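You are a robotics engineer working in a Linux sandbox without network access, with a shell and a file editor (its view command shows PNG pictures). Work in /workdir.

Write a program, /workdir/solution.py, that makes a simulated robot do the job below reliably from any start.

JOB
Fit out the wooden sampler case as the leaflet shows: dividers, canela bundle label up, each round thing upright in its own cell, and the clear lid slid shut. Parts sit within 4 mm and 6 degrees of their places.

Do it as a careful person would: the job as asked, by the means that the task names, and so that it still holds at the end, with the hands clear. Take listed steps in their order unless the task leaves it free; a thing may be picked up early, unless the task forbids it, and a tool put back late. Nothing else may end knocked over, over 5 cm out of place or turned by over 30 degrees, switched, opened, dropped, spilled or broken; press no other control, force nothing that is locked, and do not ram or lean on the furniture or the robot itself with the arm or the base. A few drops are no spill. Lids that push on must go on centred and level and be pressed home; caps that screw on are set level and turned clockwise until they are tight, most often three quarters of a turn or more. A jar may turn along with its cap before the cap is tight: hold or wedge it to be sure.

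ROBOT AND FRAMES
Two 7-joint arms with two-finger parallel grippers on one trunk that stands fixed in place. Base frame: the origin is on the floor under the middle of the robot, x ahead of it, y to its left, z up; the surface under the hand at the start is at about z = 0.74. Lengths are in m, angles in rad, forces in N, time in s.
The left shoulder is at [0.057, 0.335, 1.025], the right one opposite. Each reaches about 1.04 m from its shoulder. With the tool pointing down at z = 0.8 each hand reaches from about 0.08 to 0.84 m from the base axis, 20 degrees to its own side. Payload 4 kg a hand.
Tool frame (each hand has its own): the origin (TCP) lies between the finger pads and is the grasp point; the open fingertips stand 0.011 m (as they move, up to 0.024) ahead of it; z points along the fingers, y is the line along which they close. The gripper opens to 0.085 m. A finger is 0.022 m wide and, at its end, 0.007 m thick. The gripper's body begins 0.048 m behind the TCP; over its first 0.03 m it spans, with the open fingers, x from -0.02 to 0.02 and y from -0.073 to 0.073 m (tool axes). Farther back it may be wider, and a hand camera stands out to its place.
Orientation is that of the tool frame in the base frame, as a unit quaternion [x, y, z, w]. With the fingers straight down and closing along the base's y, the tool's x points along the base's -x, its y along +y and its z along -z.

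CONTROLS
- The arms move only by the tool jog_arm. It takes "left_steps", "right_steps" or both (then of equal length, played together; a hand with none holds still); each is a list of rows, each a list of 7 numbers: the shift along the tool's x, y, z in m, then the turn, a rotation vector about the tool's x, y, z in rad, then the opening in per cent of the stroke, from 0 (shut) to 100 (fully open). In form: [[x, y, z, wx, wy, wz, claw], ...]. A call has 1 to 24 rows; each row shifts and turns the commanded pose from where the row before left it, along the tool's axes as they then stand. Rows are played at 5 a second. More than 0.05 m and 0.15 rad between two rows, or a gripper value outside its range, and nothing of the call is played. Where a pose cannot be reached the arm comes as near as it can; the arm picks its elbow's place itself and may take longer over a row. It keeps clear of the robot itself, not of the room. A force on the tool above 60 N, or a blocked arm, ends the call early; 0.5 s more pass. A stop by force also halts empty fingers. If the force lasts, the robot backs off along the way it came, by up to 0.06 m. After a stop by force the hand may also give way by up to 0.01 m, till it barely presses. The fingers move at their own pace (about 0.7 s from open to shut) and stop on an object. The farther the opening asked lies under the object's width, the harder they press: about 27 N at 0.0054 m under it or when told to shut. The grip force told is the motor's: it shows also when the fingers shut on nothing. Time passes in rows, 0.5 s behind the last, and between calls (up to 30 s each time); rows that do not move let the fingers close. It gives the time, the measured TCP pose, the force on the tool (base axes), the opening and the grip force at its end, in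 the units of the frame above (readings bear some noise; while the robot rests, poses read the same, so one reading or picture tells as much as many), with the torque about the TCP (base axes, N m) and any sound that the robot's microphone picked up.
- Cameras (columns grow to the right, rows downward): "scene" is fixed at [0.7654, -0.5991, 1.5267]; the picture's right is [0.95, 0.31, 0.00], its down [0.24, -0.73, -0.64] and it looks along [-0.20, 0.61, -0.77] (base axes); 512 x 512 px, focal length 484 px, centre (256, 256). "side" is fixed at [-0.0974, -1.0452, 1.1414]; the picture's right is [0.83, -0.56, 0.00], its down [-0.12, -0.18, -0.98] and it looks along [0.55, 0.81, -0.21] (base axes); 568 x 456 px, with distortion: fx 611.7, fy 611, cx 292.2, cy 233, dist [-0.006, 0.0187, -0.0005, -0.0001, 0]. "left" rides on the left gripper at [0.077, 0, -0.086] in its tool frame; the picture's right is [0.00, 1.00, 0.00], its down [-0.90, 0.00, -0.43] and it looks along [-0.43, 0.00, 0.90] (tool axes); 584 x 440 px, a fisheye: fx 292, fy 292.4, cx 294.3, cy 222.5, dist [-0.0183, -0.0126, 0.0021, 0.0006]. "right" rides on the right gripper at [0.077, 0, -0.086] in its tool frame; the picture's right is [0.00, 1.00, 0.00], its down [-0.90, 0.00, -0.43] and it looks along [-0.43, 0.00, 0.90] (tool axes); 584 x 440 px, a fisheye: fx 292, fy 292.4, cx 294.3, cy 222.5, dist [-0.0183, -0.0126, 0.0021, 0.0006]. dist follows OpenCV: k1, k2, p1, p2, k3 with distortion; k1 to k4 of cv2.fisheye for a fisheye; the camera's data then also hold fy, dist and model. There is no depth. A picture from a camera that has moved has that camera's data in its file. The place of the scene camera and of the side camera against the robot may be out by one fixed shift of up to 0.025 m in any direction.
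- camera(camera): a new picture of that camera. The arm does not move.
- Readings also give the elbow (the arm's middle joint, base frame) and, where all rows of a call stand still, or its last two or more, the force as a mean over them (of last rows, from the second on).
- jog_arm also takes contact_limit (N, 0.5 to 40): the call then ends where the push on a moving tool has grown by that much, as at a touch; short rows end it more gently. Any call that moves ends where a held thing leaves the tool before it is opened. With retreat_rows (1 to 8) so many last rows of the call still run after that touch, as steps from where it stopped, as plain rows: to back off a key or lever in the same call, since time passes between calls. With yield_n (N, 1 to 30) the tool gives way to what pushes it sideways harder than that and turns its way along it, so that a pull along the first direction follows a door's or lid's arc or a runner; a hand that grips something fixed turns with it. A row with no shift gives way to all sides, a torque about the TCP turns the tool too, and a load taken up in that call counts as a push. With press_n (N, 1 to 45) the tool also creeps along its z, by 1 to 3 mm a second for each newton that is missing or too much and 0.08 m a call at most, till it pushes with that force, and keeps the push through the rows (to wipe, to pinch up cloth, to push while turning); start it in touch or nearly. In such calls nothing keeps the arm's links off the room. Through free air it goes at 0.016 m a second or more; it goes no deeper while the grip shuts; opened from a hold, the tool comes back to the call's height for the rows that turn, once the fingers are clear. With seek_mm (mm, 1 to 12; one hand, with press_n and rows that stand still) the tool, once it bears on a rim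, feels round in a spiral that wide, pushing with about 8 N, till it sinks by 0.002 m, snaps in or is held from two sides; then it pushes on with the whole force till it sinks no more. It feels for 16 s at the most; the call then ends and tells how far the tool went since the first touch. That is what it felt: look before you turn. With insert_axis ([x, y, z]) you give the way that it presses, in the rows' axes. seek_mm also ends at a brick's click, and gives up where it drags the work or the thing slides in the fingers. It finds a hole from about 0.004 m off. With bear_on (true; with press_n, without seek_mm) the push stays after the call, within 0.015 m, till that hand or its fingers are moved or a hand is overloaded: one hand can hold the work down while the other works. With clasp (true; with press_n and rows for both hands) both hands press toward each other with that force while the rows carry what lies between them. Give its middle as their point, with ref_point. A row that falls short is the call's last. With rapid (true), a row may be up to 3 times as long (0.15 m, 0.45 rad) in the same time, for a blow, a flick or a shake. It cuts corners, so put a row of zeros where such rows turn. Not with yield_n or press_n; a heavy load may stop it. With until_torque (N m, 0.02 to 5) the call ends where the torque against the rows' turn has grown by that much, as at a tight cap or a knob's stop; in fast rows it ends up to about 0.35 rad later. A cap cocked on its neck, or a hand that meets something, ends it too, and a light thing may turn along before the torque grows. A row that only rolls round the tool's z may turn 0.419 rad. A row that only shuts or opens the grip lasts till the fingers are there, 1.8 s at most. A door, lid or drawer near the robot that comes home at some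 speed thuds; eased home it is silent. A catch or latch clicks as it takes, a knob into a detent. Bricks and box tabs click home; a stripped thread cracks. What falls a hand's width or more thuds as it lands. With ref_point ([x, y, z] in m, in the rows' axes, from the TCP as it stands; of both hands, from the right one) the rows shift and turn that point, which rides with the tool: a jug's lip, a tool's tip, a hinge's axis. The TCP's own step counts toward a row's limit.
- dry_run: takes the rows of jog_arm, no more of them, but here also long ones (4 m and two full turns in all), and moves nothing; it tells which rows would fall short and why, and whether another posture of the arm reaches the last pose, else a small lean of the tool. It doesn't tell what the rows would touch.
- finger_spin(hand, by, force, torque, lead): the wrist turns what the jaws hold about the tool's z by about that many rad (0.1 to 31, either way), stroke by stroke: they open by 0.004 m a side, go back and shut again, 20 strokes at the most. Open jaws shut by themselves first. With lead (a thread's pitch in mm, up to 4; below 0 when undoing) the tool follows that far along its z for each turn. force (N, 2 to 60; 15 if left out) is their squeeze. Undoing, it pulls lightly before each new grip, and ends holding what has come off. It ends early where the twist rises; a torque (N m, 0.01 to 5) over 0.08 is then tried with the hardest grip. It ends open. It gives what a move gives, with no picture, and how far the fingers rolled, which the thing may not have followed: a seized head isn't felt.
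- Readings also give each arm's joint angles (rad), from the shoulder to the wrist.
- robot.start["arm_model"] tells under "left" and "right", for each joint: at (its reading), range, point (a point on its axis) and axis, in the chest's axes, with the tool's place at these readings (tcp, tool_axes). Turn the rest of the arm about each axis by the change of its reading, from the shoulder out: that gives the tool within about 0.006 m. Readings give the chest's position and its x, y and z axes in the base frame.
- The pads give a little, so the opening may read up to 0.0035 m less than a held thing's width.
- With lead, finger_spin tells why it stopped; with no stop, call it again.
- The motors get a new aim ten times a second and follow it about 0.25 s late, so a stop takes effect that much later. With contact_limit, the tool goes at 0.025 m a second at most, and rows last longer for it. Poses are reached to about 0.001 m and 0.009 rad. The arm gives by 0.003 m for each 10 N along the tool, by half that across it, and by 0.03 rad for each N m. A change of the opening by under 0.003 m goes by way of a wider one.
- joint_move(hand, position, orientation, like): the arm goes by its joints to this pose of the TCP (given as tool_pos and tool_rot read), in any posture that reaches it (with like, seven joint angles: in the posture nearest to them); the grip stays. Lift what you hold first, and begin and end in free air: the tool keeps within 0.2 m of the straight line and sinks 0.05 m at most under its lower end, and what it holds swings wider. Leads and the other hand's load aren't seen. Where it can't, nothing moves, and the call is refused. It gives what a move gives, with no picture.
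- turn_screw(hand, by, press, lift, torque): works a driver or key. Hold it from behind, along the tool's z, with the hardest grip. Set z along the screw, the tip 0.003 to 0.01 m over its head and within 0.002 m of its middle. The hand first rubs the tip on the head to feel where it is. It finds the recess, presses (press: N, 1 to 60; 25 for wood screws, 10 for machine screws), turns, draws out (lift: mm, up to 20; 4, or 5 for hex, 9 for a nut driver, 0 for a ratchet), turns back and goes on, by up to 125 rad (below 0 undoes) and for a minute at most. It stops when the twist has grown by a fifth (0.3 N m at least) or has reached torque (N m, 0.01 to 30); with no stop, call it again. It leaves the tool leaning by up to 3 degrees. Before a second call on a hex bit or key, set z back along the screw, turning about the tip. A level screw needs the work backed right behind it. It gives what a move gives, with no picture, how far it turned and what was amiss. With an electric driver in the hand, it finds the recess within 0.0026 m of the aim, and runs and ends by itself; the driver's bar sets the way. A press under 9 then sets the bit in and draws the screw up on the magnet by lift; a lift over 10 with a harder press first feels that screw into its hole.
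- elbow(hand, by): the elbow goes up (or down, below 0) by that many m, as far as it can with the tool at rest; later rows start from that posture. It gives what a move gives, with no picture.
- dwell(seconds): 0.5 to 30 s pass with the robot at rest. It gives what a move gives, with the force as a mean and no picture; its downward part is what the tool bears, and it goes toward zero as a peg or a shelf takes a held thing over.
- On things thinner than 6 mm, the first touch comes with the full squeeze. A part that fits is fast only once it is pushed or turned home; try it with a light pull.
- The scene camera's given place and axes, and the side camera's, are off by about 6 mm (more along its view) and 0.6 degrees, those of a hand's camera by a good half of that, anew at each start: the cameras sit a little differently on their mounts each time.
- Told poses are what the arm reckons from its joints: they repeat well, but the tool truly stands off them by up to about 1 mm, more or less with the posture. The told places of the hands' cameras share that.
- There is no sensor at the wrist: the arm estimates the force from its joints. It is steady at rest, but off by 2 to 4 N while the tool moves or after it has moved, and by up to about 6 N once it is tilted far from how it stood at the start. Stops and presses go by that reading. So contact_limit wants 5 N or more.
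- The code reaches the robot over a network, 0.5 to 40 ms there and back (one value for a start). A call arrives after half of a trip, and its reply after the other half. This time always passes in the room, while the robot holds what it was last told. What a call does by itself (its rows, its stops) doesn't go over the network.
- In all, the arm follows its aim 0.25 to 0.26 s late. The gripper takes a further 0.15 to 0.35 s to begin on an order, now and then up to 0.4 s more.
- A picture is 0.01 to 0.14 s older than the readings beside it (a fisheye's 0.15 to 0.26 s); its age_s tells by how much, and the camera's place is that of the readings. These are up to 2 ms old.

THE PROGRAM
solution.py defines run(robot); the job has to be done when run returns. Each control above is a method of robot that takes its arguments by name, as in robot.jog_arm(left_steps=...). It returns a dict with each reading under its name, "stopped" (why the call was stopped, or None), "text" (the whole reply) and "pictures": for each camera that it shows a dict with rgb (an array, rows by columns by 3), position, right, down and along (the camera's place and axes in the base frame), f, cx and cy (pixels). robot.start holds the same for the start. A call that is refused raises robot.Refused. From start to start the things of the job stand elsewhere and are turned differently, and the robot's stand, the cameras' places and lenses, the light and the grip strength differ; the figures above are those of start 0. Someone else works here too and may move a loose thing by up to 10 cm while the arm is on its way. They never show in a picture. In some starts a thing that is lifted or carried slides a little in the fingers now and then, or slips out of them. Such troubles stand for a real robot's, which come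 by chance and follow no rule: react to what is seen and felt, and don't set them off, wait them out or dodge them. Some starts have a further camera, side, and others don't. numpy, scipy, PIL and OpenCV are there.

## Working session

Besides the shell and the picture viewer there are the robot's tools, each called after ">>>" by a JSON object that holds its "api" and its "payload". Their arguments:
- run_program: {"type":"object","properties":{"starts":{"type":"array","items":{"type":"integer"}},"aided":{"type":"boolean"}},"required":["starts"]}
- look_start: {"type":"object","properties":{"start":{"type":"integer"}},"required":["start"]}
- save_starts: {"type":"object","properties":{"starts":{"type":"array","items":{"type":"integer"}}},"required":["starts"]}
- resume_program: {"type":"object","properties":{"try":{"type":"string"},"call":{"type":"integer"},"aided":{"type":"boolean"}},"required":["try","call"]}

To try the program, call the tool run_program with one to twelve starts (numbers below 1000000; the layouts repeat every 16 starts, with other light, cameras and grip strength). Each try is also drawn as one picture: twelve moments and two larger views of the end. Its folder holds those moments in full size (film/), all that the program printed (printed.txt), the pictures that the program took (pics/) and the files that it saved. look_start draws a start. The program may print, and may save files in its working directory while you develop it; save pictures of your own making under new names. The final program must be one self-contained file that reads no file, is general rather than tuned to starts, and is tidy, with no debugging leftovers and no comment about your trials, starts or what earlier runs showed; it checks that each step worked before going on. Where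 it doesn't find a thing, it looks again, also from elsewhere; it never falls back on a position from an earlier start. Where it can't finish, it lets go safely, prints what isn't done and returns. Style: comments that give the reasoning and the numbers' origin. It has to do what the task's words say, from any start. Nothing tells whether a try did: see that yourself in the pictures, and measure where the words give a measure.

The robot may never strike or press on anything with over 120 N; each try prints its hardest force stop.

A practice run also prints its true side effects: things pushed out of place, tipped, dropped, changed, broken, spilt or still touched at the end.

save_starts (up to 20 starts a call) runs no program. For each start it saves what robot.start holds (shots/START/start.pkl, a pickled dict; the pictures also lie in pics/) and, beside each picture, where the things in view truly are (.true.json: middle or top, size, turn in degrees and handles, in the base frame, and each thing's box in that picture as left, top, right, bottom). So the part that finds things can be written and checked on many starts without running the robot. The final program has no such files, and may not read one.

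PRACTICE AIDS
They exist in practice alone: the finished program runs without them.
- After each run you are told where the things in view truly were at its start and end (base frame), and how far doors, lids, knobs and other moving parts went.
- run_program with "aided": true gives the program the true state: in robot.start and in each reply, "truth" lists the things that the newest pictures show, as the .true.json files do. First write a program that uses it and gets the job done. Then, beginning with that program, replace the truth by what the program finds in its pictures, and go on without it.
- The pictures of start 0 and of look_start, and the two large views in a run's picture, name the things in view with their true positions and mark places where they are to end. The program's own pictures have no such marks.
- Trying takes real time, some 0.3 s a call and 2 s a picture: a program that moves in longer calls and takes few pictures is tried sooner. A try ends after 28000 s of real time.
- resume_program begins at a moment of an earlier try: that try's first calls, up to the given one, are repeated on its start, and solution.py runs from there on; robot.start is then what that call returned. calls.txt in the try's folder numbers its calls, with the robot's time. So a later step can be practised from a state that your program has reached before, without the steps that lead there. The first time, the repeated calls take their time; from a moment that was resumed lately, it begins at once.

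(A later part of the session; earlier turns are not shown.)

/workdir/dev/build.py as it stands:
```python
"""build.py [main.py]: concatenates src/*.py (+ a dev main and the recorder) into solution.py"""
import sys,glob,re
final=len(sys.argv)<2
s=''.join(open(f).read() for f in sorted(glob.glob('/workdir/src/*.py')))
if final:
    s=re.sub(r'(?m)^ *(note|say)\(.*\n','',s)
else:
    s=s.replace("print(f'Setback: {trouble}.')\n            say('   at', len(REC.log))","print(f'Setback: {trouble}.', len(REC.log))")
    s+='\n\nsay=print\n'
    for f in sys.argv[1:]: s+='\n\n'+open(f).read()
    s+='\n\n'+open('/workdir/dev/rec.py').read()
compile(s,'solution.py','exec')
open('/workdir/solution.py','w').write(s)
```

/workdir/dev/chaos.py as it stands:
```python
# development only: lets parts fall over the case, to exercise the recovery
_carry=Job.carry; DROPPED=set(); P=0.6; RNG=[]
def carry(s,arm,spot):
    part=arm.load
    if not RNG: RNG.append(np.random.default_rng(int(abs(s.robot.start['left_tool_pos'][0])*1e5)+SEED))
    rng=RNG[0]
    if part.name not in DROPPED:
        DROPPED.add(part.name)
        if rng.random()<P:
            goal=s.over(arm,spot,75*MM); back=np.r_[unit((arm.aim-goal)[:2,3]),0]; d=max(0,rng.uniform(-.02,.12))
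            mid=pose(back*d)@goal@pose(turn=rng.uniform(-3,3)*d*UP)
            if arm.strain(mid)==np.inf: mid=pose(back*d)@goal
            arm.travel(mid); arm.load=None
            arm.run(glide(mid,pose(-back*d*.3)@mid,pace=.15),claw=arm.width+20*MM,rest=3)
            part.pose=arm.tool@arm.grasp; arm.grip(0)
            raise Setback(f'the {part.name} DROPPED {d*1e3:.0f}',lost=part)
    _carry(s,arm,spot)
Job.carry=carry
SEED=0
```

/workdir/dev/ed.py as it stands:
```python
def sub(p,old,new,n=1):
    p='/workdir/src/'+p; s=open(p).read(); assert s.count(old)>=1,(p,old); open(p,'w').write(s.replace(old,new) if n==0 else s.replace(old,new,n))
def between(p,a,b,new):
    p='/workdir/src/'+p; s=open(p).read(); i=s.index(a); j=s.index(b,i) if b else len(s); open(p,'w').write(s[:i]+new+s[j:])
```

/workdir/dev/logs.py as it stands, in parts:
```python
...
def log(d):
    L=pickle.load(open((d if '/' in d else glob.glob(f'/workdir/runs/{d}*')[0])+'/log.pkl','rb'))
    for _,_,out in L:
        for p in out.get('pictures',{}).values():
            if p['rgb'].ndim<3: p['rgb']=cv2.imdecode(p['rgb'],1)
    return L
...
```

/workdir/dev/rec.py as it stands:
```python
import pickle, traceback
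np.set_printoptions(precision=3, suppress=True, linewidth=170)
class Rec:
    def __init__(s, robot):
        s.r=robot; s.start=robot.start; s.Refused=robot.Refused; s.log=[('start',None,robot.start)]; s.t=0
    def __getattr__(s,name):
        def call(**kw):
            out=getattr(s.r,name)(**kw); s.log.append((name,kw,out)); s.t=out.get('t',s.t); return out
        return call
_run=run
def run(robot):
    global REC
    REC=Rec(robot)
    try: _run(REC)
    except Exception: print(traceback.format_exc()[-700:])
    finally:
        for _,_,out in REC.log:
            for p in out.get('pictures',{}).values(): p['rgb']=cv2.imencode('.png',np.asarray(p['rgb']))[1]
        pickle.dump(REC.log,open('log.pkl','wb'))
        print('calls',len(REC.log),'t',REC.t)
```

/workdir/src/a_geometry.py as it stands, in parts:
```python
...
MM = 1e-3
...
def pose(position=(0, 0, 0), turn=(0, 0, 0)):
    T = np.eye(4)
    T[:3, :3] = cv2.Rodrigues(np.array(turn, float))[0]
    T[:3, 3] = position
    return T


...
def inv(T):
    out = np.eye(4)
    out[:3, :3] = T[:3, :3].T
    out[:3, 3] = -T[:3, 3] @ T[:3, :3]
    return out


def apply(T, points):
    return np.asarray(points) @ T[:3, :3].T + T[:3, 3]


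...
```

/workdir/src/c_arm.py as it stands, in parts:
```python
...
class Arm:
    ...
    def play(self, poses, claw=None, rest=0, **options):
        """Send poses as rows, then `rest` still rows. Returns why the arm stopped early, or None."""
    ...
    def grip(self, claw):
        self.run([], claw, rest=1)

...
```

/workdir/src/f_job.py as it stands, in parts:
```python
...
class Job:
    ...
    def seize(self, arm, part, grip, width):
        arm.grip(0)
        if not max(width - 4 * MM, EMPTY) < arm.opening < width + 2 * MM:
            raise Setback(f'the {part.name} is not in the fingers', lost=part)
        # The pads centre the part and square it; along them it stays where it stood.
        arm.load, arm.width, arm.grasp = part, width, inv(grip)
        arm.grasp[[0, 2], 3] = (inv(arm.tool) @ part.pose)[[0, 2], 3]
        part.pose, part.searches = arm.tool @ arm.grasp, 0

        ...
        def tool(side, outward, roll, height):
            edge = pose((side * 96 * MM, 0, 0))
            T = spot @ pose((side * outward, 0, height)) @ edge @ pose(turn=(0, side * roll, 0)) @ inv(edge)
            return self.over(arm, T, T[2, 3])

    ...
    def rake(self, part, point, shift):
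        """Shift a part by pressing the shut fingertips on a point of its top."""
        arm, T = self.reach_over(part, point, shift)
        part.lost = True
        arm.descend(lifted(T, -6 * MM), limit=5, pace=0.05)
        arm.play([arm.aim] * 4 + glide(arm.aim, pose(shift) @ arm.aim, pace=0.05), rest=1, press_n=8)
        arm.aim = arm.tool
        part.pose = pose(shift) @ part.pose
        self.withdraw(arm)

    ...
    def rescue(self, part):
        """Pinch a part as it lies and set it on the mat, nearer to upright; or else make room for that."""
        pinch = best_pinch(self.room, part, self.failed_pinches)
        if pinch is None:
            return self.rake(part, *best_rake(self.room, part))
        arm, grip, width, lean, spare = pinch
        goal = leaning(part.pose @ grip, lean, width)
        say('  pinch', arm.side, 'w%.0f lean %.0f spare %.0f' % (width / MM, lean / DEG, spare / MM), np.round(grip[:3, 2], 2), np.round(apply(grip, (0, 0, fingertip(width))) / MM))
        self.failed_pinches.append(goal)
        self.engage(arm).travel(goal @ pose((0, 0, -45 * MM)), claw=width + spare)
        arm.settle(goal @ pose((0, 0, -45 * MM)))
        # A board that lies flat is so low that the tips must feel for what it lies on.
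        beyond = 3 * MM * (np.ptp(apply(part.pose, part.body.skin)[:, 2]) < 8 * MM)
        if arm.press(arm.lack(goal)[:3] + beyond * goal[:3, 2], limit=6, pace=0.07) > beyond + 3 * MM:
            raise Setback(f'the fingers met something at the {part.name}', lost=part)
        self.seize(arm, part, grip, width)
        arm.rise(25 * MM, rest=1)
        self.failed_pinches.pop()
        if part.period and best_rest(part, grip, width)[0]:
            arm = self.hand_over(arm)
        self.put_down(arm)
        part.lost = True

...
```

```bash
cd /workdir/dev; sed -n 215,335p ../src/c_arm.py; python3 - <<'EOF'
from logs import *
L=log(glob.glob('/workdir/runs/029_start144')[0])
for i in (319,320): print(i,L[i][2]['text'][:600].replace('\n',' | '))
EOF
```

```text
        """Come as close to a goal as the arm's steps allow, going by the reading."""
        for _ in range(4):
            lack = self.lack(goal)
            lack[np.abs(lack) < 0.62 * STEP] = 0
            if not lack.any():
                break
            self.move(self.onward(lack), rest=2, pace=pace)

    def rise(self, height, pace=0.3, rest=0):
        self.move(lifted(self.aim, height), rest=rest, pace=pace)

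    def press(self, shift, limit=7, pace=0.1):
        """Shift slowly and end at a touch of so many N. Returns how far (m) the tool stayed short."""
        end = self.tool[:3, 3] + shift
        stop = self.play(glide(self.aim, pose(shift) @ self.aim, pace), rest=1, contact_limit=limit)
        return max((end - self.tool[:3, 3]) @ unit(shift), 0.1 * MM) if stop else 0.0

    def descend(self, goal, limit=7, pace=0.1):
        """Press straight down to the goal's height."""
        return self.press(self.lack(goal)[2] * UP, limit, pace)

    def strain(self, T):
        """What a pose asks of the arm: near 0 if easy, infinite if it can't be taken."""
        # The wrist joint is 0.31 m behind the TCP; the elbow lets it be 0.255 to 0.735 m from the shoulder.
        wrist = T[:3, 3] - 0.31 * T[:3, 2] - self.chain.points[1]
        reach = np.linalg.norm(wrist)
        twist = abs(wrap(azimuth_of(T) - np.arctan2(wrist[1], wrist[0])))
        if not 0.28 < reach < 0.722 or twist > 150 * DEG:
            return np.inf
        misses = sum(np.linalg.norm((T - goal)[:2, 3]) < 0.03 and np.abs((T - goal)[:3, :3]).max() < 0.15 for goal in self.missed)
        return 20 * max(0, reach - 0.66, 0.32 - reach) + 0.5 * reach + 0.05 * twist ** 2 + 4 * misses

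    def posture(self, T):
        """The joints for a pose, if they leave a good margin; `strain` alone can't judge a steep tilt."""
        joints = self.chain.upright(T)
        return joints if self.chain.allows(joints, margin=0.15) else None

    def points(self, T, opening):
        """Points on the hand and its load when the tool stands at T."""
        parts = [fingers(opening).skin, WRIST.skin]
        if self.load:
            parts.append(apply(self.grasp, self.load.shape.skin))
        return apply(T, np.concatenate(parts))

    def links(self, joints):
        """Points along forearm and wrist, for keeping the arms apart."""
        T, points, _ = self.chain.forward(joints)
        return np.r_[np.linspace(points[3], points[5], 6), np.linspace(points[5], T[:3, 3], 6),
                     [apply(T, (0.06, 0, -0.11))]]

    def passable(self, poses, opening):
        """Whether the joints can follow the poses and nothing stands in the way."""
        others, joints = self.other.links(self.other.joints), self.joints
        # The elbow is about 0.07 m thick, and the left one works close to the room's wall.
        elbow_limit = max(self.room.area[3] - 0.085, self.links(joints)[0, 1] + 0.005)
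        # An end that is close to something must not bar the way to or from it.
        ends = [self.room.clearance(self.points(T, opening), self.load) for T in [self.aim, *poses[-1:]]]
        margin = min(8 * MM, min(ends[0], max(ends[-1], 2 * MM)) - 1.5 * MM)
        for T in poses:
            joints = self.chain.solve(T, joints)
            if not self.chain.allows(joints, margin=0.02):
                return False
            links = self.links(joints)
            if np.linalg.norm(links[:, None] - others, axis=2).min() < 0.16 or links[0, 1] > elbow_limit:
                return False
            if self.room.clearance(self.points(T, opening), self.load) < margin:
                return False
        return True

    def above(self, T, height):
        """T, raised until all of hand and load are at least so high over the table."""
        lowest = self.points(T, 0)[:, 2].min()
        return lifted(T, max(0, TABLE + height - lowest))

    def route(self, goal, opening):
        """Poses for rows that lead to a goal over the top of things, or None. The case, the tallest, is 56 mm high."""
        start, end = self.above(self.aim, 0.075), self.above(goal, 0.075)
        routes = [[start, end]]
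        # Else turn the hand in one place, where there is room for the camera to swing.
        for hub in (end[:3, 3], start[:3, 3], (0.48, 0.5 * self.shoulder[1], max(start[2, 3], end[2, 3]))):
            routes.append([start, *(pose(hub - T[:3, 3]) @ T for T in (start, end)), end])
        for route, long_way in itertools.product(routes, (False, True)):
            poses = []
            for a, b in zip([self.aim] + route, route + [goal]):
                if not np.allclose(a, b, atol=1e-4):
                    poses += glide(a, b, long_way=long_way and abs(wrap(azimuth_of(a) - azimuth_of(b))) > 0.05)
            if self.passable(poses, opening):
                return poses
        return None

    def travel(self, goal, claw=None):
        """Go to a goal in free air."""
        opening = max(self.opening, self.claw if claw is None else claw)
        poses = self.route(goal, opening)
        if poses is None:
            self.straighten()
            poses = self.route(goal, opening)
        if poses is None:
            self.missed.append(goal)
            raise Setback(f'no free way for the {self.side} arm')
        self.run(poses, claw, rest=2)
        if np.any(np.abs(self.lack(goal)) > 8 * STEP):
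            self.aim = self.tool
            self.missed.append(goal)
            raise Setback(f'the {self.side} arm fell short')
        # After a stop the commanded pose is known only to a step; readings in free air mend that.
        self.aim = self.onward(-0.3 * self.lack(self.aim))

    def straighten(self):
        """Put the elbow back on top: rows let it drift, until it nears the wall or a joint's limit."""
        self.move(self.above(self.aim, 0.09))
        joints = self.chain.upright(self.aim)
        if self.chain.allows(joints) and np.abs(joints - self.joints).max() > 0.15:
            turn = turn_of(self.aim)
            angle = np.linalg.norm(turn)
            with contextlib.suppress(self.robot.Refused):
                self.read(self.robot.joint_move(
                    hand=self.side, position=self.aim[:3, 3].tolist(), like=joints.tolist(),
                    orientation=[*(unit(turn) * np.sin(angle / 2)).tolist(), float(np.cos(angle / 2))]))
319 t: 740.0 | left_tool_pos: [0.6476, -0.0133, 0.8204] | left_tool_rot: [0.808, -0.589, 0.001, 0.0] | left_ft_force: [1.1, 2.2, -2.1] | left_mean force: [1.14, 2.19, -2.11] | left_moment: [-0.42, 0.11, -0.02] | left_opening: 0.0 | left_grip_force: 18.6 | left_joint angles: [0.421, 1.138, -0.36, 0.716, 0.333, 1.326, 0.599] | left_elbow: [0.41, 0.18, 1.2031] | right_tool_pos: [0.3596, -0.56, 1.0498] | right_tool_rot: [1.0, 0.002, -0.002, 0.001] | right_ft_force: [0.3, -0.9, 1.1] | right_mean force: [0.34, -0.99, 0.97] | right_moment: [0.18, -0.05, 0.12] | right_opening: 0.0851 | right_grip_force: 0.0 | right_joint angles: [0.312, 0
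320 t: 742.7 | left_tool_pos: [0.5709, 0.0974, 0.9254] | left_tool_rot: [0.966, -0.26, -0.007, 0.003] | left_ft_force: [1.4, 0.1, -1.7] | left_mean force: [1.41, -0.24, -1.37] | left_moment: [-0.09, 0.23, -0.21] | left_opening: 0.0851 | left_grip_force: 0.1 | left_joint angles: [0.293, 0.719, -0.248, 1.223, 0.162, 1.23, -0.012] | left_elbow: [0.326, 0.2561, 1.342] | right_tool_pos: [0.3596, -0.5599, 1.0498] | right_tool_rot: [1.0, 0.002, -0.002, 0.001] | right_ft_force: [1.4, -1.4, 1.1] | right_mean force: [1.24, -1.35, 0.97] | right_moment: [0.31, 0.13, 0.1] | right_opening: 0.0851 | right_grip_force: 0.1 | right_joint angles: [0
```

```bash
cd /workdir/dev; cat > /tmp/e6.py <<'EOF'
import sys; sys.path.insert(0,'/workdir/dev')
from ed import *
sub('f_job.py','''        # A board that lies flat is so low that the tips must feel for what it lies on.
        beyond = 3 * MM * (np.ptp(apply(part.pose, part.body.skin)[:, 2]) < 8 * MM)
''','''        # A board that lies on its face offers only 4 mm, so the tips go on until they feel what it lies on.
        beyond = 3 * MM * (part in self.room.dividers and width > part.hold.width)
''')
sub('f_job.py','''        arm.aim = arm.tool
        part.pose = pose(shift) @ part.pose
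''','''        # Pressing has let the commanded pose creep along the tool.
        arm.aim = arm.aim @ pose((0, 0, (inv(arm.aim) @ arm.tool)[2, 3]))
        part.pose = pose(shift) @ part.pose
''')
sub('f_job.py','''        arm.grip(0)
        if not max(width''','''        arm.play([], claw=0, rest=1)
        if not max(width''')
EOF
python3 /tmp/e6.py; grep -n "^STEP\|^EMPTY" ../src/*.py; grep -v "^ *[0-9]* \(watch\|load\|bias\|bed\|pushed\)" ../runs/029_start141/notes.txt | sed -n 1,30p | cut -c1-170; grep -v "^ *[0-9]* \(watch\|load\|bias\|bed\|pushed\)" ../runs/029_start143/notes.txt | grep -B1 -A12 "slotted long divider DROPPED" | cut -c1-170
```

```text
../src/c_arm.py:6:EMPTY = 1.5 * MM                            # the thinnest part reads 4 mm, shut fingers read 0
../src/c_arm.py:7:STEP = np.repeat([1 * MM, 0.5 * DEG], 3)    # the arm follows its aim in steps of this size, in base axes
 36 dragged  case         8.800 d[ 23.8 -60.5   0.0   0.0   0.0   0.1] err[  0.2   0.6   0.0] yaw    0 tilt 0/0
    == canela bundl off [ 0.6 -0.   0. ] tilt 0 t 128
 81 SETBACK the plain long divider DROPPED 44
 85 trace    plain long d 0.531 d[ -8.1  10.3   0.5   4.1 -177.4  -0.5] err[  0.2   4.0   4.3] yaw    2 tilt 0/177
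 89 trace    plain long d 0.382 d[ -1.6 -11.2   6.9 -13.8 101.8 147.3] err[  2.1   1.9   5.2] yaw   -3 tilt 0/109
111 trace    plain long d 0.354 d[453.9 -263.8 -26.2 -112.7 -63.2  54.0] err[-61.0 307.8 -421.9] yaw  -24 tilt 0/120
115 trace    plain long d 0.287 d[ 61.3 -26.3  26.7 -69.4 -154.8  39.4] err[241.7 343.4 274.2] yaw    6 tilt 0/36
115 SETBACK the plain long divider is nowhere to be seen
120 trace    plain long d 0.337 d[-99.4  15.6 -13.4 171.3 -20.4  38.9] err[-84.8  12.4 -21.8] yaw  -15 tilt 0/155
124 trace    plain long d 0.612 d[ 78.8  -9.9  47.1  17.1 151.7   1.3] err[ -0.3   2.1  -2.7] yaw   -2 tilt 0/2
124 located  plain long d 0.000 d[  0.0   0.0   0.0   0.0   0.0   0.0] err[ -0.3   2.1  -2.7] yaw   -2 tilt 0/2
141 still    plain long d 0.985 d[  0.5   0.3   0.0   0.0   0.0   0.1] err[  0.5   0.3   0.0] yaw    0 tilt 0/0
    == plain long d off [-0.7 -1.2  0. ] tilt 0 t 366
    == slotted long off [0.8 0.4 0. ] tilt 0 t 401
200 SETBACK the left short divider DROPPED 2
204 trace    left short d 0.705 d[ -1.9   0.1 -55.7   0.0 -12.7   0.5] err[ -0.2  -0.2  -0.1] yaw   -0 tilt 12/13
209 trace    left short d 0.602 d[ -0.3   0.5   0.3   2.3   0.9   0.4] err[ -0.3  -0.1   0.1] yaw    0 tilt 12/12
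209 located  left short d 0.000 d[  0.0   0.0   0.0   0.0   0.0   0.0] err[ -0.3  -0.1   0.1] yaw    0 tilt 12/12
222 still    left short d 1.000 d[  0.9  -0.1   0.0   0.0   0.0  -0.1] err[ -0.1  -0.1   0.0] yaw    0 tilt 0/0
    == left short d off [ 0.3 -0.5  0. ] tilt 0 t 507
    == right short  off [ 0.2 -0.4  0. ] tilt 0 t 538
    == copal tin    off [-0.6  0.1 -0.5] tilt 0 t 570
294 SETBACK the mirra tin DROPPED 62
298 trace    mirra tin    0.732 d[ -6.5  28.9 -36.9   0.7   1.0 -154.3] err[  0.4  -0.3  -0.2] yaw  -37 tilt 0/1
303 trace    mirra tin    0.697 d[  1.2  -0.5   0.7   1.5  -2.7 -90.5] err[  0.6   0.8   0.5] yaw  -37 tilt 0/2
303 located  mirra tin    0.000 d[  0.0   0.0   0.0   0.0   0.0   0.0] err[  0.6   0.8   0.5] yaw  -37 tilt 0/2
316 still    mirra tin    1.000 d[  0.2  -0.2   0.0   0.0   0.0   0.0] err[  0.2  -0.2   0.5] yaw  -38 tilt 0/0
    == mirra tin    off [ 0.1 -0.5 -0.5] tilt 0 t 671
    == rosa tin     off [ 0.8 -0.3 -0.5] tilt 0 t 704
    == champa tub   off [ 1.8  1.1 -0.5] tilt 0 t 736
    == plain long d off [ 0.7 -0.5  0. ] tilt 0 t 277
145 SETBACK the slotted long divider DROPPED 108
150 trace    slotted long 0.492 d[-49.3  -0.0  -4.6   2.1 144.5   1.5] err[  4.8   1.2   0.9] yaw   -2 tilt 34/144
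154 trace    slotted long 0.481 d[ -5.0  -0.0  24.5  -3.0 -176.4   3.3] err[  1.1   0.7  -1.3] yaw    1 tilt 34/32
176 trace    slotted long 0.467 d[-35.1  -2.3 -18.8  45.3   5.8 -170.5] err[  0.6   1.7   3.4] yaw    3 tilt 34/30
181 trace    slotted long 0.539 d[ -1.5  -2.9  -5.3   3.5   2.0  -0.9] err[ -0.3  -2.1  -1.8] yaw    2 tilt 34/32
181 located  slotted long 0.000 d[  0.0   0.0   0.0   0.0   0.0   0.0] err[ -0.3  -2.1  -1.8] yaw    2 tilt 34/32
188 SETBACK the slotted long divider has slipped out
194 trace    slotted long 0.651 d[  0.9   1.0 -23.9   1.0  -1.0 179.6] err[ -0.5  -0.7  -0.2] yaw   -0 tilt 0/1
198 trace    slotted long 0.621 d[ -0.0  -0.3   0.1  -0.7   0.8   0.1] err[ -0.4  -0.8  -0.1] yaw   -0 tilt 0/1
198 located  slotted long 0.000 d[  0.0   0.0   0.0   0.0   0.0   0.0] err[ -0.1  -0.6   0.0] yaw   -0 tilt 0/0
    == slotted long off [ 0.8 -0.2  0. ] tilt 0 t 476
    == left short d off [-0.4  0.7  0. ] tilt 0 t 519
256 SETBACK the right short divider DROPPED 31
```

```bash
cd /workdir/dev; python3 build.py notes.py chaos.py
```

```text
(no output)
```

>>> {"api": "run_program", "payload": {"starts": [134,144,145,146,147,148], "aided": true}}

```text
start 134: the program ran to its end; ended at 1565 s after 751 calls; force stops 0; side effects: none; picture: runs/030_start134/film.png
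truly, at the start (base frame, m): wooden sampler case middle [0.72, -0.024, 0.768], turned -94.0 degrees; plain long divider middle [0.722, 0.254, 0.76], turned -92.0 degrees; slotted long divider middle [0.686, 0.255, 0.76], turned -92.0 degrees; short divider middle [0.65, 0.256, 0.76], turned -92.0 degrees; short divider middle [0.614, 0.257, 0.76], turned -92.0 degrees; copal resin tin middle [0.549, -0.036, 0.756], turned 174.0 degrees; mirra resin tin middle [0.5, 0.264, 0.756], turned 63.0 degrees; rosa resin tin middle [0.513, 0.197, 0.756], turned 1.0 degrees; champa cone tub middle [0.867, 0.286, 0.758], turned -158.0 degrees; clay cone burner middle [0.617, 0.149, 0.755], turned 77.0 degrees; pino cone tub middle [0.546, 0.037, 0.758], turned -123.0 degrees; canela bar bundle middle [0.758, -0.331, 0.757], turned -33.0 degrees; clear sliding lid middle [0.557, -0.26, 0.749], turned -169.0 degrees; divider holder middle [0.668, 0.255, 0.748], turned -92.0 degrees
truly, at the end (base frame, m): wooden sampler case middle [0.599, 0.002, 0.768], turned -94.0 degrees; plain long divider middle [0.637, 0.0, 0.758], turned -94.0 degrees; slotted long divider middle [0.579, 0.004, 0.758], turned -94.0 degrees; short divider middle [0.582, 0.036, 0.758], turned -3.0 degrees; short divider middle [0.577, -0.028, 0.758], turned -4.0 degrees; copal resin tin middle [0.612, 0.063, 0.762], turned -178.0 degrees; mirra resin tin middle [0.608, 0.001, 0.762], turned 111.0 degrees; rosa resin tin middle [0.604, -0.062, 0.762], turned 40.0 degrees; champa cone tub middle [0.556, 0.068, 0.764], turned -63.0 degrees; clay cone burner middle [0.55, 0.006, 0.761], turned 73.0 degrees; pino cone tub middle [0.55, -0.057, 0.764], turned 177.0 degrees; canela bar bundle middle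 [0.656, -0.002, 0.763], turned -4.0 degrees; clear sliding lid middle [0.595, 0.003, 0.795], turned -94.0 degrees; rosa bar bundle middle [0.563, -0.737, 0.753], turned -90.0 degrees; divider holder middle [0.669, 0.255, 0.748], turned -92.0 degrees; pino bar bundle middle [0.563, -0.803, 0.753], turned -90.0 degrees
case [[0.94, 0.96], [0.76, 0.99]]
canela bundle None site [  0.6    0.   -93.73]
Setback: the canela bundle DROPPED 0. 82
   90 located  canela bundl  err[ -0.4  -0.1   0.0] yaw    0 tilt 0/0
Setback: the plain long divider DROPPED 75. 112
  119 located  plain long d  err[ -0.9  -1.1  -1.5] yaw    1 tilt 0/8
  pinch left w4 lean 0 spare 16 [ 0.02  0.   -1.  ] [-25.   0.   6.]
Setback: the slotted long divider has slipped out. 161
Setback: the left arm stopped: stopped in row 2 (left hand): the held thing left the tool; the commanded pose is now the measured one. 162
  172 located  slotted long  err[ -0.0  -0.1   0.6] yaw   -0 tilt 0/1
Setback: the left short divider DROPPED 95. 201
  209 located  left short d  err[ -0.3   0.2   0.0] yaw    0 tilt 0/0
  pinch left w4 lean 0 spare 16 [-0.  0. -1.] [-25.   0.  15.]
Setback: the right short divider DROPPED 0. 260
  268 located  right short   err[  1.0  -0.1   0.2] yaw   -1 tilt 11/11
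  pinch right w4 lean 0 spare 16 [ 0.2   0.   -0.98] [-23.   0.   1.]
Setback: the mirra tin DROPPED 112. 342
  350 located  mirra tin     err[  0.6   0.1   0.3] yaw   20 tilt 0/2
  pinch left w38 lean 0 spare 16 [ 0.    0.01 -1.  ] [ 0.  0. 10.]
Setback: the rosa tin DROPPED 53. 395
  403 located  rosa tin      err[  0.6   0.1   1.3] yaw  -23 tilt 0/1
  pinch right w38 lean 0 spare 16 [-0.   -0.02 -1.  ] [-0. -0. 10.]
champa tub 7.8 site False
Setback: the champa tub DROPPED 81. 449
  457 located  champa tub    err[ -2.1   0.7   2.1] yaw  -44 tilt 113/122
  pinch left w36 lean 0 spare 16 [-0.74  0.43  0.53] [-1.  1. 20.]
  479 located  champa tub    err[ -0.1  -0.1   0.4] yaw   -0 tilt 90/90
  pinch left w36 lean 0 spare 16 [ 0.    0.87 -0.5 ] [ 0.  5. 19.]
Setback: the clay burner DROPPED 87. 522
  530 located  clay burner   err[ -2.2  -0.6   2.3] yaw   17 tilt 91/83
  pinch right w40 lean 0 spare 16 [-0.69 -0.4  -0.6 ] [-3. -1. 15.]
  575 located  clay burner   err[  2.4   3.8   0.0] yaw  -18 tilt 0/0
Setback: the pino tub DROPPED 104. 603
  610 located  pino tub      err[  0.1  -0.3   0.2] yaw  -12 tilt 81/85
  pinch right w36 lean 0 spare 16 [-0.71  0.41 -0.58] [-0.  0. 18.]
Setback: the lid DROPPED 29. 657
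  695 located  lid           err[  1.3   0.4  -4.9] yaw   -1 tilt 4/6
  pinch right w15 lean 0 spare 16 [-0.08  0.   -1.  ] [25.  0.  6.]
The case is fitted out and shut.
calls 752 t 1565.4

start 144: the program ran to its end; ended at 1124 s after 563 calls; force stops 0; side effects: none; picture: runs/030_start144/film.png
truly, at the start (base frame, m): wooden sampler case middle [0.62, 0.006, 0.768], turned 24.0 degrees; plain long divider middle [0.706, 0.334, 0.76], turned -83.0 degrees; slotted long divider middle [0.67, 0.33, 0.76], turned -83.0 degrees; short divider middle [0.634, 0.326, 0.76], turned -83.0 degrees; short divider middle [0.598, 0.321, 0.76], turned -83.0 degrees; copal resin tin middle [0.511, 0.448, 0.756], turned 83.0 degrees; mirra resin tin middle [0.421, 0.231, 0.756], turned -121.0 degrees; rosa resin tin middle [0.437, 0.092, 0.756], turned -15.0 degrees; champa cone tub middle [0.539, 0.172, 0.758], turned -95.0 degrees; clay cone burner middle [0.484, 0.339, 0.755], turned 93.0 degrees; pino cone tub middle [0.776, 0.376, 0.758], turned 115.0 degrees; canela bar bundle middle [0.761, -0.205, 0.757], turned -86.0 degrees; clear sliding lid middle [0.531, -0.276, 0.749], turned 123.0 degrees; divider holder middle [0.652, 0.328, 0.748], turned -83.0 degrees
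truly, at the end (base frame, m): wooden sampler case middle [0.619, 0.002, 0.768], turned 24.0 degrees; plain long divider middle [0.604, 0.036, 0.758], turned 24.0 degrees; slotted long divider middle [0.627, -0.016, 0.758], turned 24.0 degrees; short divider middle [0.598, -0.029, 0.758], turned -66.0 degrees; short divider middle [0.656, -0.003, 0.758], turned -66.0 degrees; copal resin tin middle [0.558, -0.016, 0.762], turned 90.0 degrees; mirra resin tin middle [0.615, 0.01, 0.762], turned -126.0 degrees; rosa resin tin middle [0.673, 0.035, 0.762], turned -1.0 degrees; champa cone tub middle [0.582, -0.067, 0.764], turned 175.0 degrees; clay cone burner middle [0.638, -0.042, 0.761], turned 57.0 degrees; pino cone tub middle [0.695, -0.016, 0.764], turned 87.0 degrees; canela bar bundle middle [0.597, 0.057, 0.763], turned -66.0 degrees; clear sliding lid middle [0.621, -0.002, 0.795], turned 24.0 degrees; rosa bar bundle middle [0.513, -0.687, 0.753], turned -90.0 degrees; pino bar bundle middle [0.513, -0.753, 0.753], turned -90.0 degrees; divider holder middle [0.65, 0.327, 0.748], turned -84.0 degrees
case [[0.99, 0.73], [1.0, 0.83]]
Setback: the canela bundle DROPPED 92. 40
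   49 located  canela bundl  err[ -1.9   0.4   0.0] yaw   -0 tilt 0/0
Setback: the plain long divider DROPPED 30. 88
   96 located  plain long d  err[-18.2   0.2   0.1] yaw   -1 tilt 0/2
  pinch left w4 lean 0 spare 16 [-0.01  0.   -1.  ] [-25.   0.   1.]
Setback: the left short divider DROPPED 104. 168
  175 located  left short d  err[  0.9  -0.5   0.6] yaw    0 tilt 27/27
  pinch left w4 lean 0 spare 16 [-0.46  0.   -0.89] [-27.   0.   8.]
Setback: the right short divider DROPPED 85. 226
  233 located  right short   err[  0.7  -0.5  -0.5] yaw   -0 tilt 90/91
  pinch right w24 lean 0 spare 16 [-0.  1.  0.] [24.  1. 12.]
Setback: the copal tin DROPPED 77. 295
  304 located  copal tin     err[  0.1   0.9   0.9] yaw   29 tilt 0/1
  pinch left w38 lean 0 spare 16 [ 0. -0. -1.] [ 0. -0. 10.]
Setback: the mirra tin DROPPED 73. 349
  357 located  mirra tin     err[  0.2  -0.3   0.4] yaw   -0 tilt 90/90
  pinch left w33 lean 0 spare 16 [-0.98 -0.22  0.  ] [10.  2. 16.]
  378 located  mirra tin     err[  0.1  -0.1  -0.6] yaw   -1 tilt 90/90
  pinch left w38 lean 0 spare 16 [-0.84 -0.22 -0.5 ] [-4. -1. 17.]
Setback: the rosa tin DROPPED 0. 423
  430 located  rosa tin      err[ -0.1   0.5   0.5] yaw   40 tilt 0/0
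Setback: the lid DROPPED 92. 497
  505 located  lid           err[  0.1   3.2  10.6] yaw   -1 tilt 26/35
  pinch right w15 lean 0 spare 8 [-0.  0. -1.] [-25.   0.  10.]
The case is fitted out and shut.
calls 563 t 1123.9

start 145: the program ran to its end; ended at 1656 s after 763 calls; force stops 0; side effects: none; picture: runs/030_start145/film.png
truly, at the start (base frame, m): wooden sampler case middle [0.519, 0.108, 0.768], turned -64.0 degrees; plain long divider middle [0.666, 0.402, 0.76], turned -87.0 degrees; slotted long divider middle [0.63, 0.4, 0.76], turned -87.0 degrees; short divider middle [0.594, 0.399, 0.76], turned -87.0 degrees; short divider middle [0.558, 0.397, 0.76], turned -87.0 degrees; copal resin tin middle [0.579, 0.293, 0.756], turned -24.0 degrees; mirra resin tin middle [0.523, 0.536, 0.756], turned -109.0 degrees; rosa resin tin middle [0.448, 0.518, 0.756], turned 62.0 degrees; champa cone tub middle [0.712, 0.18, 0.758], turned 152.0 degrees; clay cone burner middle [0.469, 0.353, 0.755], turned -76.0 degrees; pino cone tub middle [0.451, 0.452, 0.758], turned 173.0 degrees; canela bar bundle middle [0.68, -0.171, 0.757], turned -68.0 degrees; clear sliding lid middle [0.492, -0.161, 0.749], turned -92.0 degrees; divider holder middle [0.612, 0.399, 0.748], turned -87.0 degrees
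truly, at the end (base frame, m): wooden sampler case middle [0.519, 0.106, 0.768], turned -63.0 degrees; plain long divider middle [0.553, 0.122, 0.758], turned -64.0 degrees; slotted long divider middle [0.501, 0.097, 0.758], turned -64.0 degrees; short divider middle [0.488, 0.125, 0.758], turned -154.0 degrees; short divider middle [0.515, 0.068, 0.758], turned -153.0 degrees; copal resin tin middle [0.499, 0.168, 0.762], turned -69.0 degrees; mirra resin tin middle [0.527, 0.109, 0.762], turned -83.0 degrees; rosa resin tin middle [0.555, 0.053, 0.762], turned 53.0 degrees; champa cone tub middle [0.448, 0.142, 0.764], turned -151.0 degrees; clay cone burner middle [0.475, 0.084, 0.761], turned -103.0 degrees; pino cone tub middle [0.505, 0.029, 0.764], turned 73.0 degrees; canela bar bundle middle [0.571, 0.131, 0.763], turned -154.0 degrees; clear sliding lid middle [0.515, 0.104, 0.795], turned -63.0 degrees; rosa bar bundle middle [0.513, -0.637, 0.753], turned -90.0 degrees; pino bar bundle middle [0.513, -0.703, 0.753], turned -90.0 degrees; divider holder middle [0.611, 0.399, 0.748], turned -87.0 degrees
the fingers. 97
  107 located  canela bundl  err[  1.7  -0.6  -0.3] yaw   28 tilt 82/23
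  pinch left w29 lean 0 spare 16 [-0.3   0.   -0.95] [-52.   0.  12.]
Setback: the canela bundle is not in the fingers. 112
  122 located  canela bundl  err[ -1.2   0.9   0.3] yaw   29 tilt 81/23
  pinch left w29 lean 0 spare 16 [ 0.04  0.   -1.  ] [27.  0. 12.]
Setback: the canela bundle is not in the fingers. 127
  137 located  canela bundl  err[ -0.4  -0.7   0.1] yaw   30 tilt 81/23
  pinch left w29 lean 0 spare 16 [-0.03  0.   -1.  ] [23.  0. 12.]
Setback: the canela bundle is not in the fingers. 142
  152 located  canela bundl  err[ -1.3  -0.2  -0.2] yaw   44 tilt 76/25
  pinch left w29 lean 0 spare 16 [-0.29  0.   -0.96] [-24.  -0.  22.]
Setback: the canela bundle is not in the fingers. 157
  167 located  canela bundl  err[  0.6   0.5   0.1] yaw   -4 tilt 90/90
  pinch left w34 lean 0 spare 16 [-0. -1.  0.] [-25.  -8.  17.]
Setback: the plain long divider DROPPED 85. 242
  251 located  plain long d  err[ -0.1   0.3   0.0] yaw   -0 tilt 0/0
  pinch left w4 lean 0 spare 16 [-0.  0. -1.] [75.  0.  1.]
Setback: the slotted long divider DROPPED 8. 300
  309 located  slotted long  err[ -0.5   0.0   0.2] yaw    1 tilt 90/90
  pinch left w24 lean 0 spare 16 [ 0. -1.  0.] [-25.  -1.  12.]
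Setback: the left short divider DROPPED 29. 375
  383 located  left short d  err[  0.9   0.0   0.4] yaw    0 tilt 0/1
Setback: the right short divider DROPPED 0. 417
  425 located  right short   err[  0.8  -0.5   1.1] yaw   -0 tilt 12/12
  pinch left w4 lean 0 spare 16 [ 0.21  0.   -0.98] [-23.   0.   2.]
Setback: the rosa tin DROPPED 76. 504
  513 located  rosa tin      err[ -0.1   1.3   0.1] yaw  -15 tilt 0/2
  pinch left w38 lean 0 spare 16 [-0.03 -0.02 -1.  ] [-0. -0. 10.]
Setback: the champa tub DROPPED 58. 553
  561 located  champa tub    err[ -1.8  -0.0  -0.6] yaw   23 tilt 133/137
  pinch left w36 lean 0 spare 16 [ 0.58 -0.34  0.74] [-7.  4. 10.]
  583 located  champa tub    err[  1.2  -0.2   0.0] yaw    0 tilt 90/90
  pinch left w36 lean 0 spare 16 [ 0.    0.87 -0.5 ] [ 0.  5. 19.]
Setback: the clay burner DROPPED 62. 627
  636 located  clay burner   err[  0.5  -0.3  -0.3] yaw   28 tilt 28/27
  pinch left w40 lean 0 spare 16 [-0.12  0.44 -0.89] [-0.  1. 14.]
Setback: the lid DROPPED 31. 699
  708 located  lid           err[  1.0   0.2  -0.0] yaw   -1 tilt 3/4
  pinch left w15 lean 0 spare 16 [-0.08  0.   -1.  ] [-25.   0.   6.]
The case is fitted out and shut.
calls 764 t 1655.6

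start 146: the program ran to its end; ended at 1297 s after 594 calls; force stops 0; side effects: none; picture: runs/030_start146/film.png
truly, at the start (base frame, m): wooden sampler case middle [0.678, 0.021, 0.768], turned -92.0 degrees; plain long divider middle [0.661, 0.25, 0.76], turned -69.0 degrees; slotted long divider middle [0.627, 0.237, 0.76], turned -69.0 degrees; short divider middle [0.594, 0.224, 0.76], turned -69.0 degrees; short divider middle [0.56, 0.211, 0.76], turned -69.0 degrees; copal resin tin middle [0.576, 0.417, 0.756], turned -32.0 degrees; mirra resin tin middle [0.469, 0.344, 0.756], turned 23.0 degrees; rosa resin tin middle [0.461, 0.031, 0.756], turned 15.0 degrees; champa cone tub middle [0.484, 0.141, 0.758], turned -29.0 degrees; clay cone burner middle [0.484, 0.253, 0.755], turned 1.0 degrees; pino cone tub middle [0.546, 0.063, 0.758], turned 75.0 degrees; canela bar bundle middle [0.762, -0.295, 0.757], turned 118.0 degrees; clear sliding lid middle [0.492, -0.206, 0.749], turned -179.0 degrees; divider holder middle [0.61, 0.23, 0.748], turned -69.0 degrees
truly, at the end (base frame, m): wooden sampler case middle [0.597, 0.018, 0.768], turned -92.0 degrees; plain long divider middle [0.634, 0.017, 0.758], turned -92.0 degrees; slotted long divider middle [0.577, 0.019, 0.758], turned -92.0 degrees; short divider middle [0.579, 0.051, 0.758], turned -2.0 degrees; short divider middle [0.576, -0.013, 0.758], turned -2.0 degrees; copal resin tin middle [0.608, 0.081, 0.762], turned -100.0 degrees; mirra resin tin middle [0.606, 0.018, 0.762], turned 24.0 degrees; rosa resin tin middle [0.604, -0.046, 0.762], turned 167.0 degrees; champa cone tub middle [0.552, 0.082, 0.764], turned 63.0 degrees; clay cone burner middle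 [0.549, 0.021, 0.761], turned -16.0 degrees; pino cone tub middle [0.548, -0.041, 0.764], turned -83.0 degrees; canela bar bundle middle [0.655, 0.016, 0.763], turned 178.0 degrees; clear sliding lid middle [0.593, 0.018, 0.795], turned -92.0 degrees; rosa bar bundle middle [0.513, -0.737, 0.753], turned -90.0 degrees; divider holder middle [0.611, 0.23, 0.748], turned -69.0 degrees; pino bar bundle middle [0.513, -0.803, 0.753], turned -90.0 degrees
case [[0.87, 0.96], [0.81, 0.99]]
canela bundle 9.9 site [  0.6    0.02 -92.15]
Setback: the rosa tin DROPPED 48. 210
  219 located  rosa tin      err[  0.0   0.2   1.3] yaw    1 tilt 90/90
  233 located  rosa tin      err[ -0.2   0.7   0.8] yaw   -0 tilt 90/90
  pinch right w33 lean 12 spare 8 [-0.89 -0.45  0.  ] [11.  6. 16.]
Setback: the rosa tin is not in the fingers. 238
  247 located  rosa tin      err[  0.0   0.1   0.8] yaw    1 tilt 90/90
  262 located  rosa tin      err[  0.1  -0.1   0.4] yaw   -2 tilt 90/90
  pinch right w33 lean -12 spare 8 [-0.92 -0.39  0.  ] [12.  5. 16.]
Setback: the rosa tin is not in the fingers. 268
  278 located  rosa tin      err[  0.1  -0.0   1.0] yaw    1 tilt 90/90
  291 located  rosa tin      err[  0.0   0.2   0.6] yaw   -0 tilt 90/90
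  pinch right w33 lean 0 spare 4 [-1.    0.07  0.  ] [11.  6. 16.]
  349 located  rosa tin      err[  0.0   0.1  -0.5] yaw   -1 tilt 90/90
  pinch right w38 lean 0 spare 16 [-0.75 -0.43 -0.5 ] [-4. -2. 17.]
Setback: the champa tub DROPPED 59. 397
  405 located  champa tub    err[ -0.2  -0.1   1.7] yaw   -1 tilt 90/90
  pinch right w36 lean 0 spare 16 [ 0.61 -0.61 -0.5 ] [ 4. -4. 18.]
Setback: the champa tub is not in its place. 444
Setback: the clay burner DROPPED 107. 460
  468 located  clay burner   err[  1.3  -1.3  -1.9] yaw  -16 tilt 0/8
  pinch left w40 lean 0 spare 16 [-0.1  0.  -1. ] [-1.  0.  7.]
Setback: the lid DROPPED 63. 534
  541 located  lid           err[ -0.4   1.0  -3.5] yaw    1 tilt 4/5
  pinch right w15 lean 0 spare 16 [-0.08  0.   -1.  ] [-25.   0.   6.]
The case is fitted out and shut.
calls 595 t 1296.5

start 147: the program ran to its end; ended at 1246 s after 591 calls; force stops 0; side effects: none; picture: runs/030_start147/film.png
truly, at the start (base frame, m): wooden sampler case middle [0.559, 0.012, 0.768], turned -94.0 degrees; plain long divider middle [0.581, 0.31, 0.76], turned -79.0 degrees; slotted long divider middle [0.546, 0.304, 0.76], turned -79.0 degrees; short divider middle [0.511, 0.297, 0.76], turned -79.0 degrees; short divider middle [0.475, 0.291, 0.76], turned -79.0 degrees; copal resin tin middle [0.357, 0.209, 0.756], turned 117.0 degrees; mirra resin tin middle [0.421, 0.119, 0.756], turned 14.0 degrees; rosa resin tin middle [0.367, 0.455, 0.756], turned 43.0 degrees; champa cone tub middle [0.472, 0.196, 0.758], turned 32.0 degrees; clay cone burner middle [0.374, 0.373, 0.755], turned 104.0 degrees; pino cone tub middle [0.396, -0.106, 0.758], turned 157.0 degrees; canela bar bundle middle [0.631, -0.227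, 0.757], turned 177.0 degrees; clear sliding lid middle [0.443, -0.259, 0.749], turned -78.0 degrees; divider holder middle [0.528, 0.3, 0.748], turned -79.0 degrees; leaflet middle [0.768, 0.009, 0.873], turned -90.0 degrees
truly, at the end (base frame, m): wooden sampler case middle [0.557, 0.011, 0.768], turned -94.0 degrees; plain long divider middle [0.594, 0.008, 0.758], turned -94.0 degrees; slotted long divider middle [0.537, 0.012, 0.758], turned -94.0 degrees; short divider middle [0.539, 0.044, 0.758], turned -3.0 degrees; short divider middle [0.535, -0.019, 0.758], turned -3.0 degrees; copal resin tin middle [0.57, 0.073, 0.762], turned 86.0 degrees; mirra resin tin middle [0.565, 0.01, 0.762], turned 78.0 degrees; rosa resin tin middle [0.562, -0.053, 0.762], turned -5.0 degrees; champa cone tub middle [0.516, 0.077, 0.764], turned 52.0 degrees; clay cone burner middle [0.507, 0.014, 0.761], turned 108.0 degrees; pino cone tub middle [0.504, -0.05, 0.764], turned -154.0 degrees; canela bar bundle middle [0.613, 0.008, 0.763], turned 177.0 degrees; clear sliding lid middle [0.553, 0.011, 0.795], turned -94.0 degrees; divider holder middle [0.528, 0.3, 0.748], turned -80.0 degrees; rosa bar bundle middle [0.413, -0.737, 0.753], turned -90.0 degrees; pino bar bundle middle [0.413, -0.803, 0.753], turned -90.0 degrees
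case [[0.8, 0.98], [0.82, 0.98]]
Setback: the canela bundle DROPPED 17. 40
   48 located  canela bundl  err[ -0.5   0.9   0.0] yaw    0 tilt 0/0
Setback: the plain long divider DROPPED 58. 61
   68 located  plain long d  err[ -1.1   0.7   0.1] yaw   -0 tilt 7/7
  pinch left w4 lean 0 spare 16 [-0.12  0.   -0.99] [-26.   0.   1.]
Setback: the left short divider DROPPED 95. 132
  141 located  left short d  err[ -0.0   0.4   0.0] yaw    0 tilt 0/0
  pinch left w4 lean -12 spare 8 [ 0.  0. -1.] [25.  0. 11.]
Setback: the right short divider DROPPED 0. 186
  195 located  right short   err[ -0.4  -0.2   0.1] yaw   -1 tilt 12/12
  pinch right w4 lean 0 spare 16 [ 0.21  0.   -0.98] [-23.   0.   1.]
Setback: the copal tin DROPPED 88. 244
  252 located  copal tin     err[  0.3  -0.8  -0.3] yaw    1 tilt 90/90
  pinch left w38 lean 0 spare 16 [-0.75 -0.43 -0.5 ] [-4. -2. 17.]
Setback: the left arm stopped: stopped in row 1 (left hand): the arm was blocked (upper arm on something outside); the commanded pose is now the measured one. 263
Setback: the left arm fell short. 267
Setback: the mirra tin DROPPED 50. 303
  312 located  mirra tin     err[ -0.2   0.6   1.1] yaw   38 tilt 0/1
  pinch left w38 lean 0 spare 16 [-0.    0.01 -1.  ] [-0.  0. 10.]
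Setback: the rosa tin DROPPED 16. 355
  364 located  rosa tin      err[ -0.3   0.8   1.5] yaw   -1 tilt 90/90
  pinch right w38 lean 12 spare 4 [-0.87 -0.5  -0.  ] [ 5.  3. 17.]
  385 located  rosa tin      err[  0.1   0.2   0.1] yaw    0 tilt 90/90
  pinch right w38 lean 0 spare 16 [-0.84 -0.22 -0.5 ] [-4. -1. 16.]
Setback: the champa tub DROPPED 0. 430
  438 located  champa tub    err[ -0.1   0.5   0.5] yaw  -25 tilt 0/0
Setback: the clay burner DROPPED 51. 449
  458 located  clay burner   err[ -0.0   0.3  -0.6] yaw   -6 tilt 6/3
  pinch left w40 lean 0 spare 16 [ 0.05 -0.01 -1.  ] [ 0. -0.  7.]
Setback: the pino tub DROPPED 32. 506
  514 located  pino tub      err[ -0.2   0.0   0.5] yaw  -13 tilt 0/2
  pinch left w36 lean 0 spare 16 [-0.  0. -1.] [-0.  0. 14.]
The case is fitted out and shut.
calls 591 t 1246.2

start 148: the program ran to its end; ended at 695 s after 292 calls; force stops 0; side effects: none; picture: runs/030_start148/film.png
truly, at the start (base frame, m): wooden sampler case middle [0.444, 0.056, 0.768], turned 179.0 degrees; plain long divider middle [0.66, 0.353, 0.76], turned -75.0 degrees; slotted long divider middle [0.625, 0.343, 0.76], turned -75.0 degrees; short divider middle [0.591, 0.334, 0.76], turned -75.0 degrees; short divider middle [0.556, 0.324, 0.76], turned -75.0 degrees; copal resin tin middle [0.429, 0.254, 0.756], turned 50.0 degrees; mirra resin tin middle [0.527, 0.188, 0.756], turned 89.0 degrees; rosa resin tin middle [0.64, 0.147, 0.756], turned -106.0 degrees; champa cone tub middle [0.664, 0.072, 0.758], turned -123.0 degrees; clay cone burner middle [0.495, 0.446, 0.755], turned 1.0 degrees; pino cone tub middle [0.391, 0.426, 0.758], turned -161.0 degrees; canela bar bundle middle [0.62, -0.131, 0.757],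 turned -12.0 degrees; clear sliding lid middle [0.442, -0.185, 0.749], turned 81.0 degrees; divider holder middle [0.608, 0.339, 0.748], turned -75.0 degrees; leaflet middle [0.817, 0.128, 0.873], turned -92.0 degrees
truly, at the end (base frame, m): wooden sampler case middle [0.443, 0.058, 0.768], turned 179.0 degrees; plain long divider middle [0.442, 0.021, 0.758], turned -1.0 degrees; slotted long divider middle [0.443, 0.078, 0.758], turned -1.0 degrees; short divider middle [0.475, 0.078, 0.758], turned -91.0 degrees; short divider middle [0.411, 0.078, 0.758], turned -91.0 degrees; copal resin tin middle [0.505, 0.049, 0.762], turned 22.0 degrees; mirra resin tin middle [0.442, 0.049, 0.762], turned 88.0 degrees; rosa resin tin middle [0.37, 0.112, 0.765], turned -179.0 degrees; champa cone tub middle [0.664, 0.072, 0.758], turned -123.0 degrees; clay cone burner middle [0.495, 0.446, 0.755], turned 1.0 degrees; pino cone tub middle [0.391, 0.426, 0.758], turned -161.0 degrees; canela bar bundle middle [0.443, 0.001, 0.763], turned -90.0 degrees; clear sliding lid middle [0.442, -0.185, 0.749], turned 81.0 degrees; rosa bar bundle middle [0.463, -0.687, 0.753], turned -90.0 degrees; divider holder middle [0.608, 0.339, 0.748], turned -75.0 degrees; pino bar bundle middle [0.463, -0.753, 0.753], turned -90.0 degrees
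case [[0.7, 1.0], [0.8, 0.99]]
Setback: the plain long divider DROPPED 35. 69
   76 located  plain long d  err[  0.5  -0.7   0.3] yaw   -0 tilt 16/16
  pinch left w4 lean 0 spare 16 [-0.28  0.   -0.96] [-27.   0.   7.]
Setback: the copal tin DROPPED 0. 193
  201 located  copal tin     err[ -0.5   0.7   0.5] yaw  -28 tilt 0/0
Setback: the rosa tin DROPPED 44. 230
  239 located  rosa tin      err[  1.3  -1.3  -0.5] yaw   -6 tilt 180/180
  252 located  rosa tin      err[ -0.6  -0.2  -0.5] yaw    8 tilt 180/180
  pinch left w38 lean -12 spare 4 [0.35 0.35 0.87] [-0. -0.  3.]
Setback: no free place for the rosa tin. 259
Setback: no free place for the rosa tin. 260
Setback: no free place for the rosa tin. 261
Setback: no free place for the rosa tin. 262
Setback: no free place for the rosa tin. 263
Setback: no free place for the rosa tin. 264
Setback: no free place for the rosa tin. 265
Setback: no free place for the rosa tin. 266
Setback: no free place for the rosa tin. 267
Setback: no free place for the rosa tin. 268
Setback: no free place for the rosa tin. 269
Setback: no free place for the rosa tin. 270
Setback: no free place for the rosa tin. 271
Setback: no free place for the rosa tin. 272
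Setback: no free place for the rosa tin. 273
Setback: no free place for the rosa tin. 274
Setback: the rosa tin has slipped out. 275
  283 located  rosa tin      err[  0.3  -0.3   1.4] yaw  -20 tilt 57/54
  pinch right w38 lean -12 spare 16 [-0.33  0.57 -0.75] [ 5. -9. 29.]
Setback: the rosa tin is not in the fingers. 291
Not in place: rosa tin, champa tub, clay burner, pino tub, lid.
calls 293 t 694.5
```

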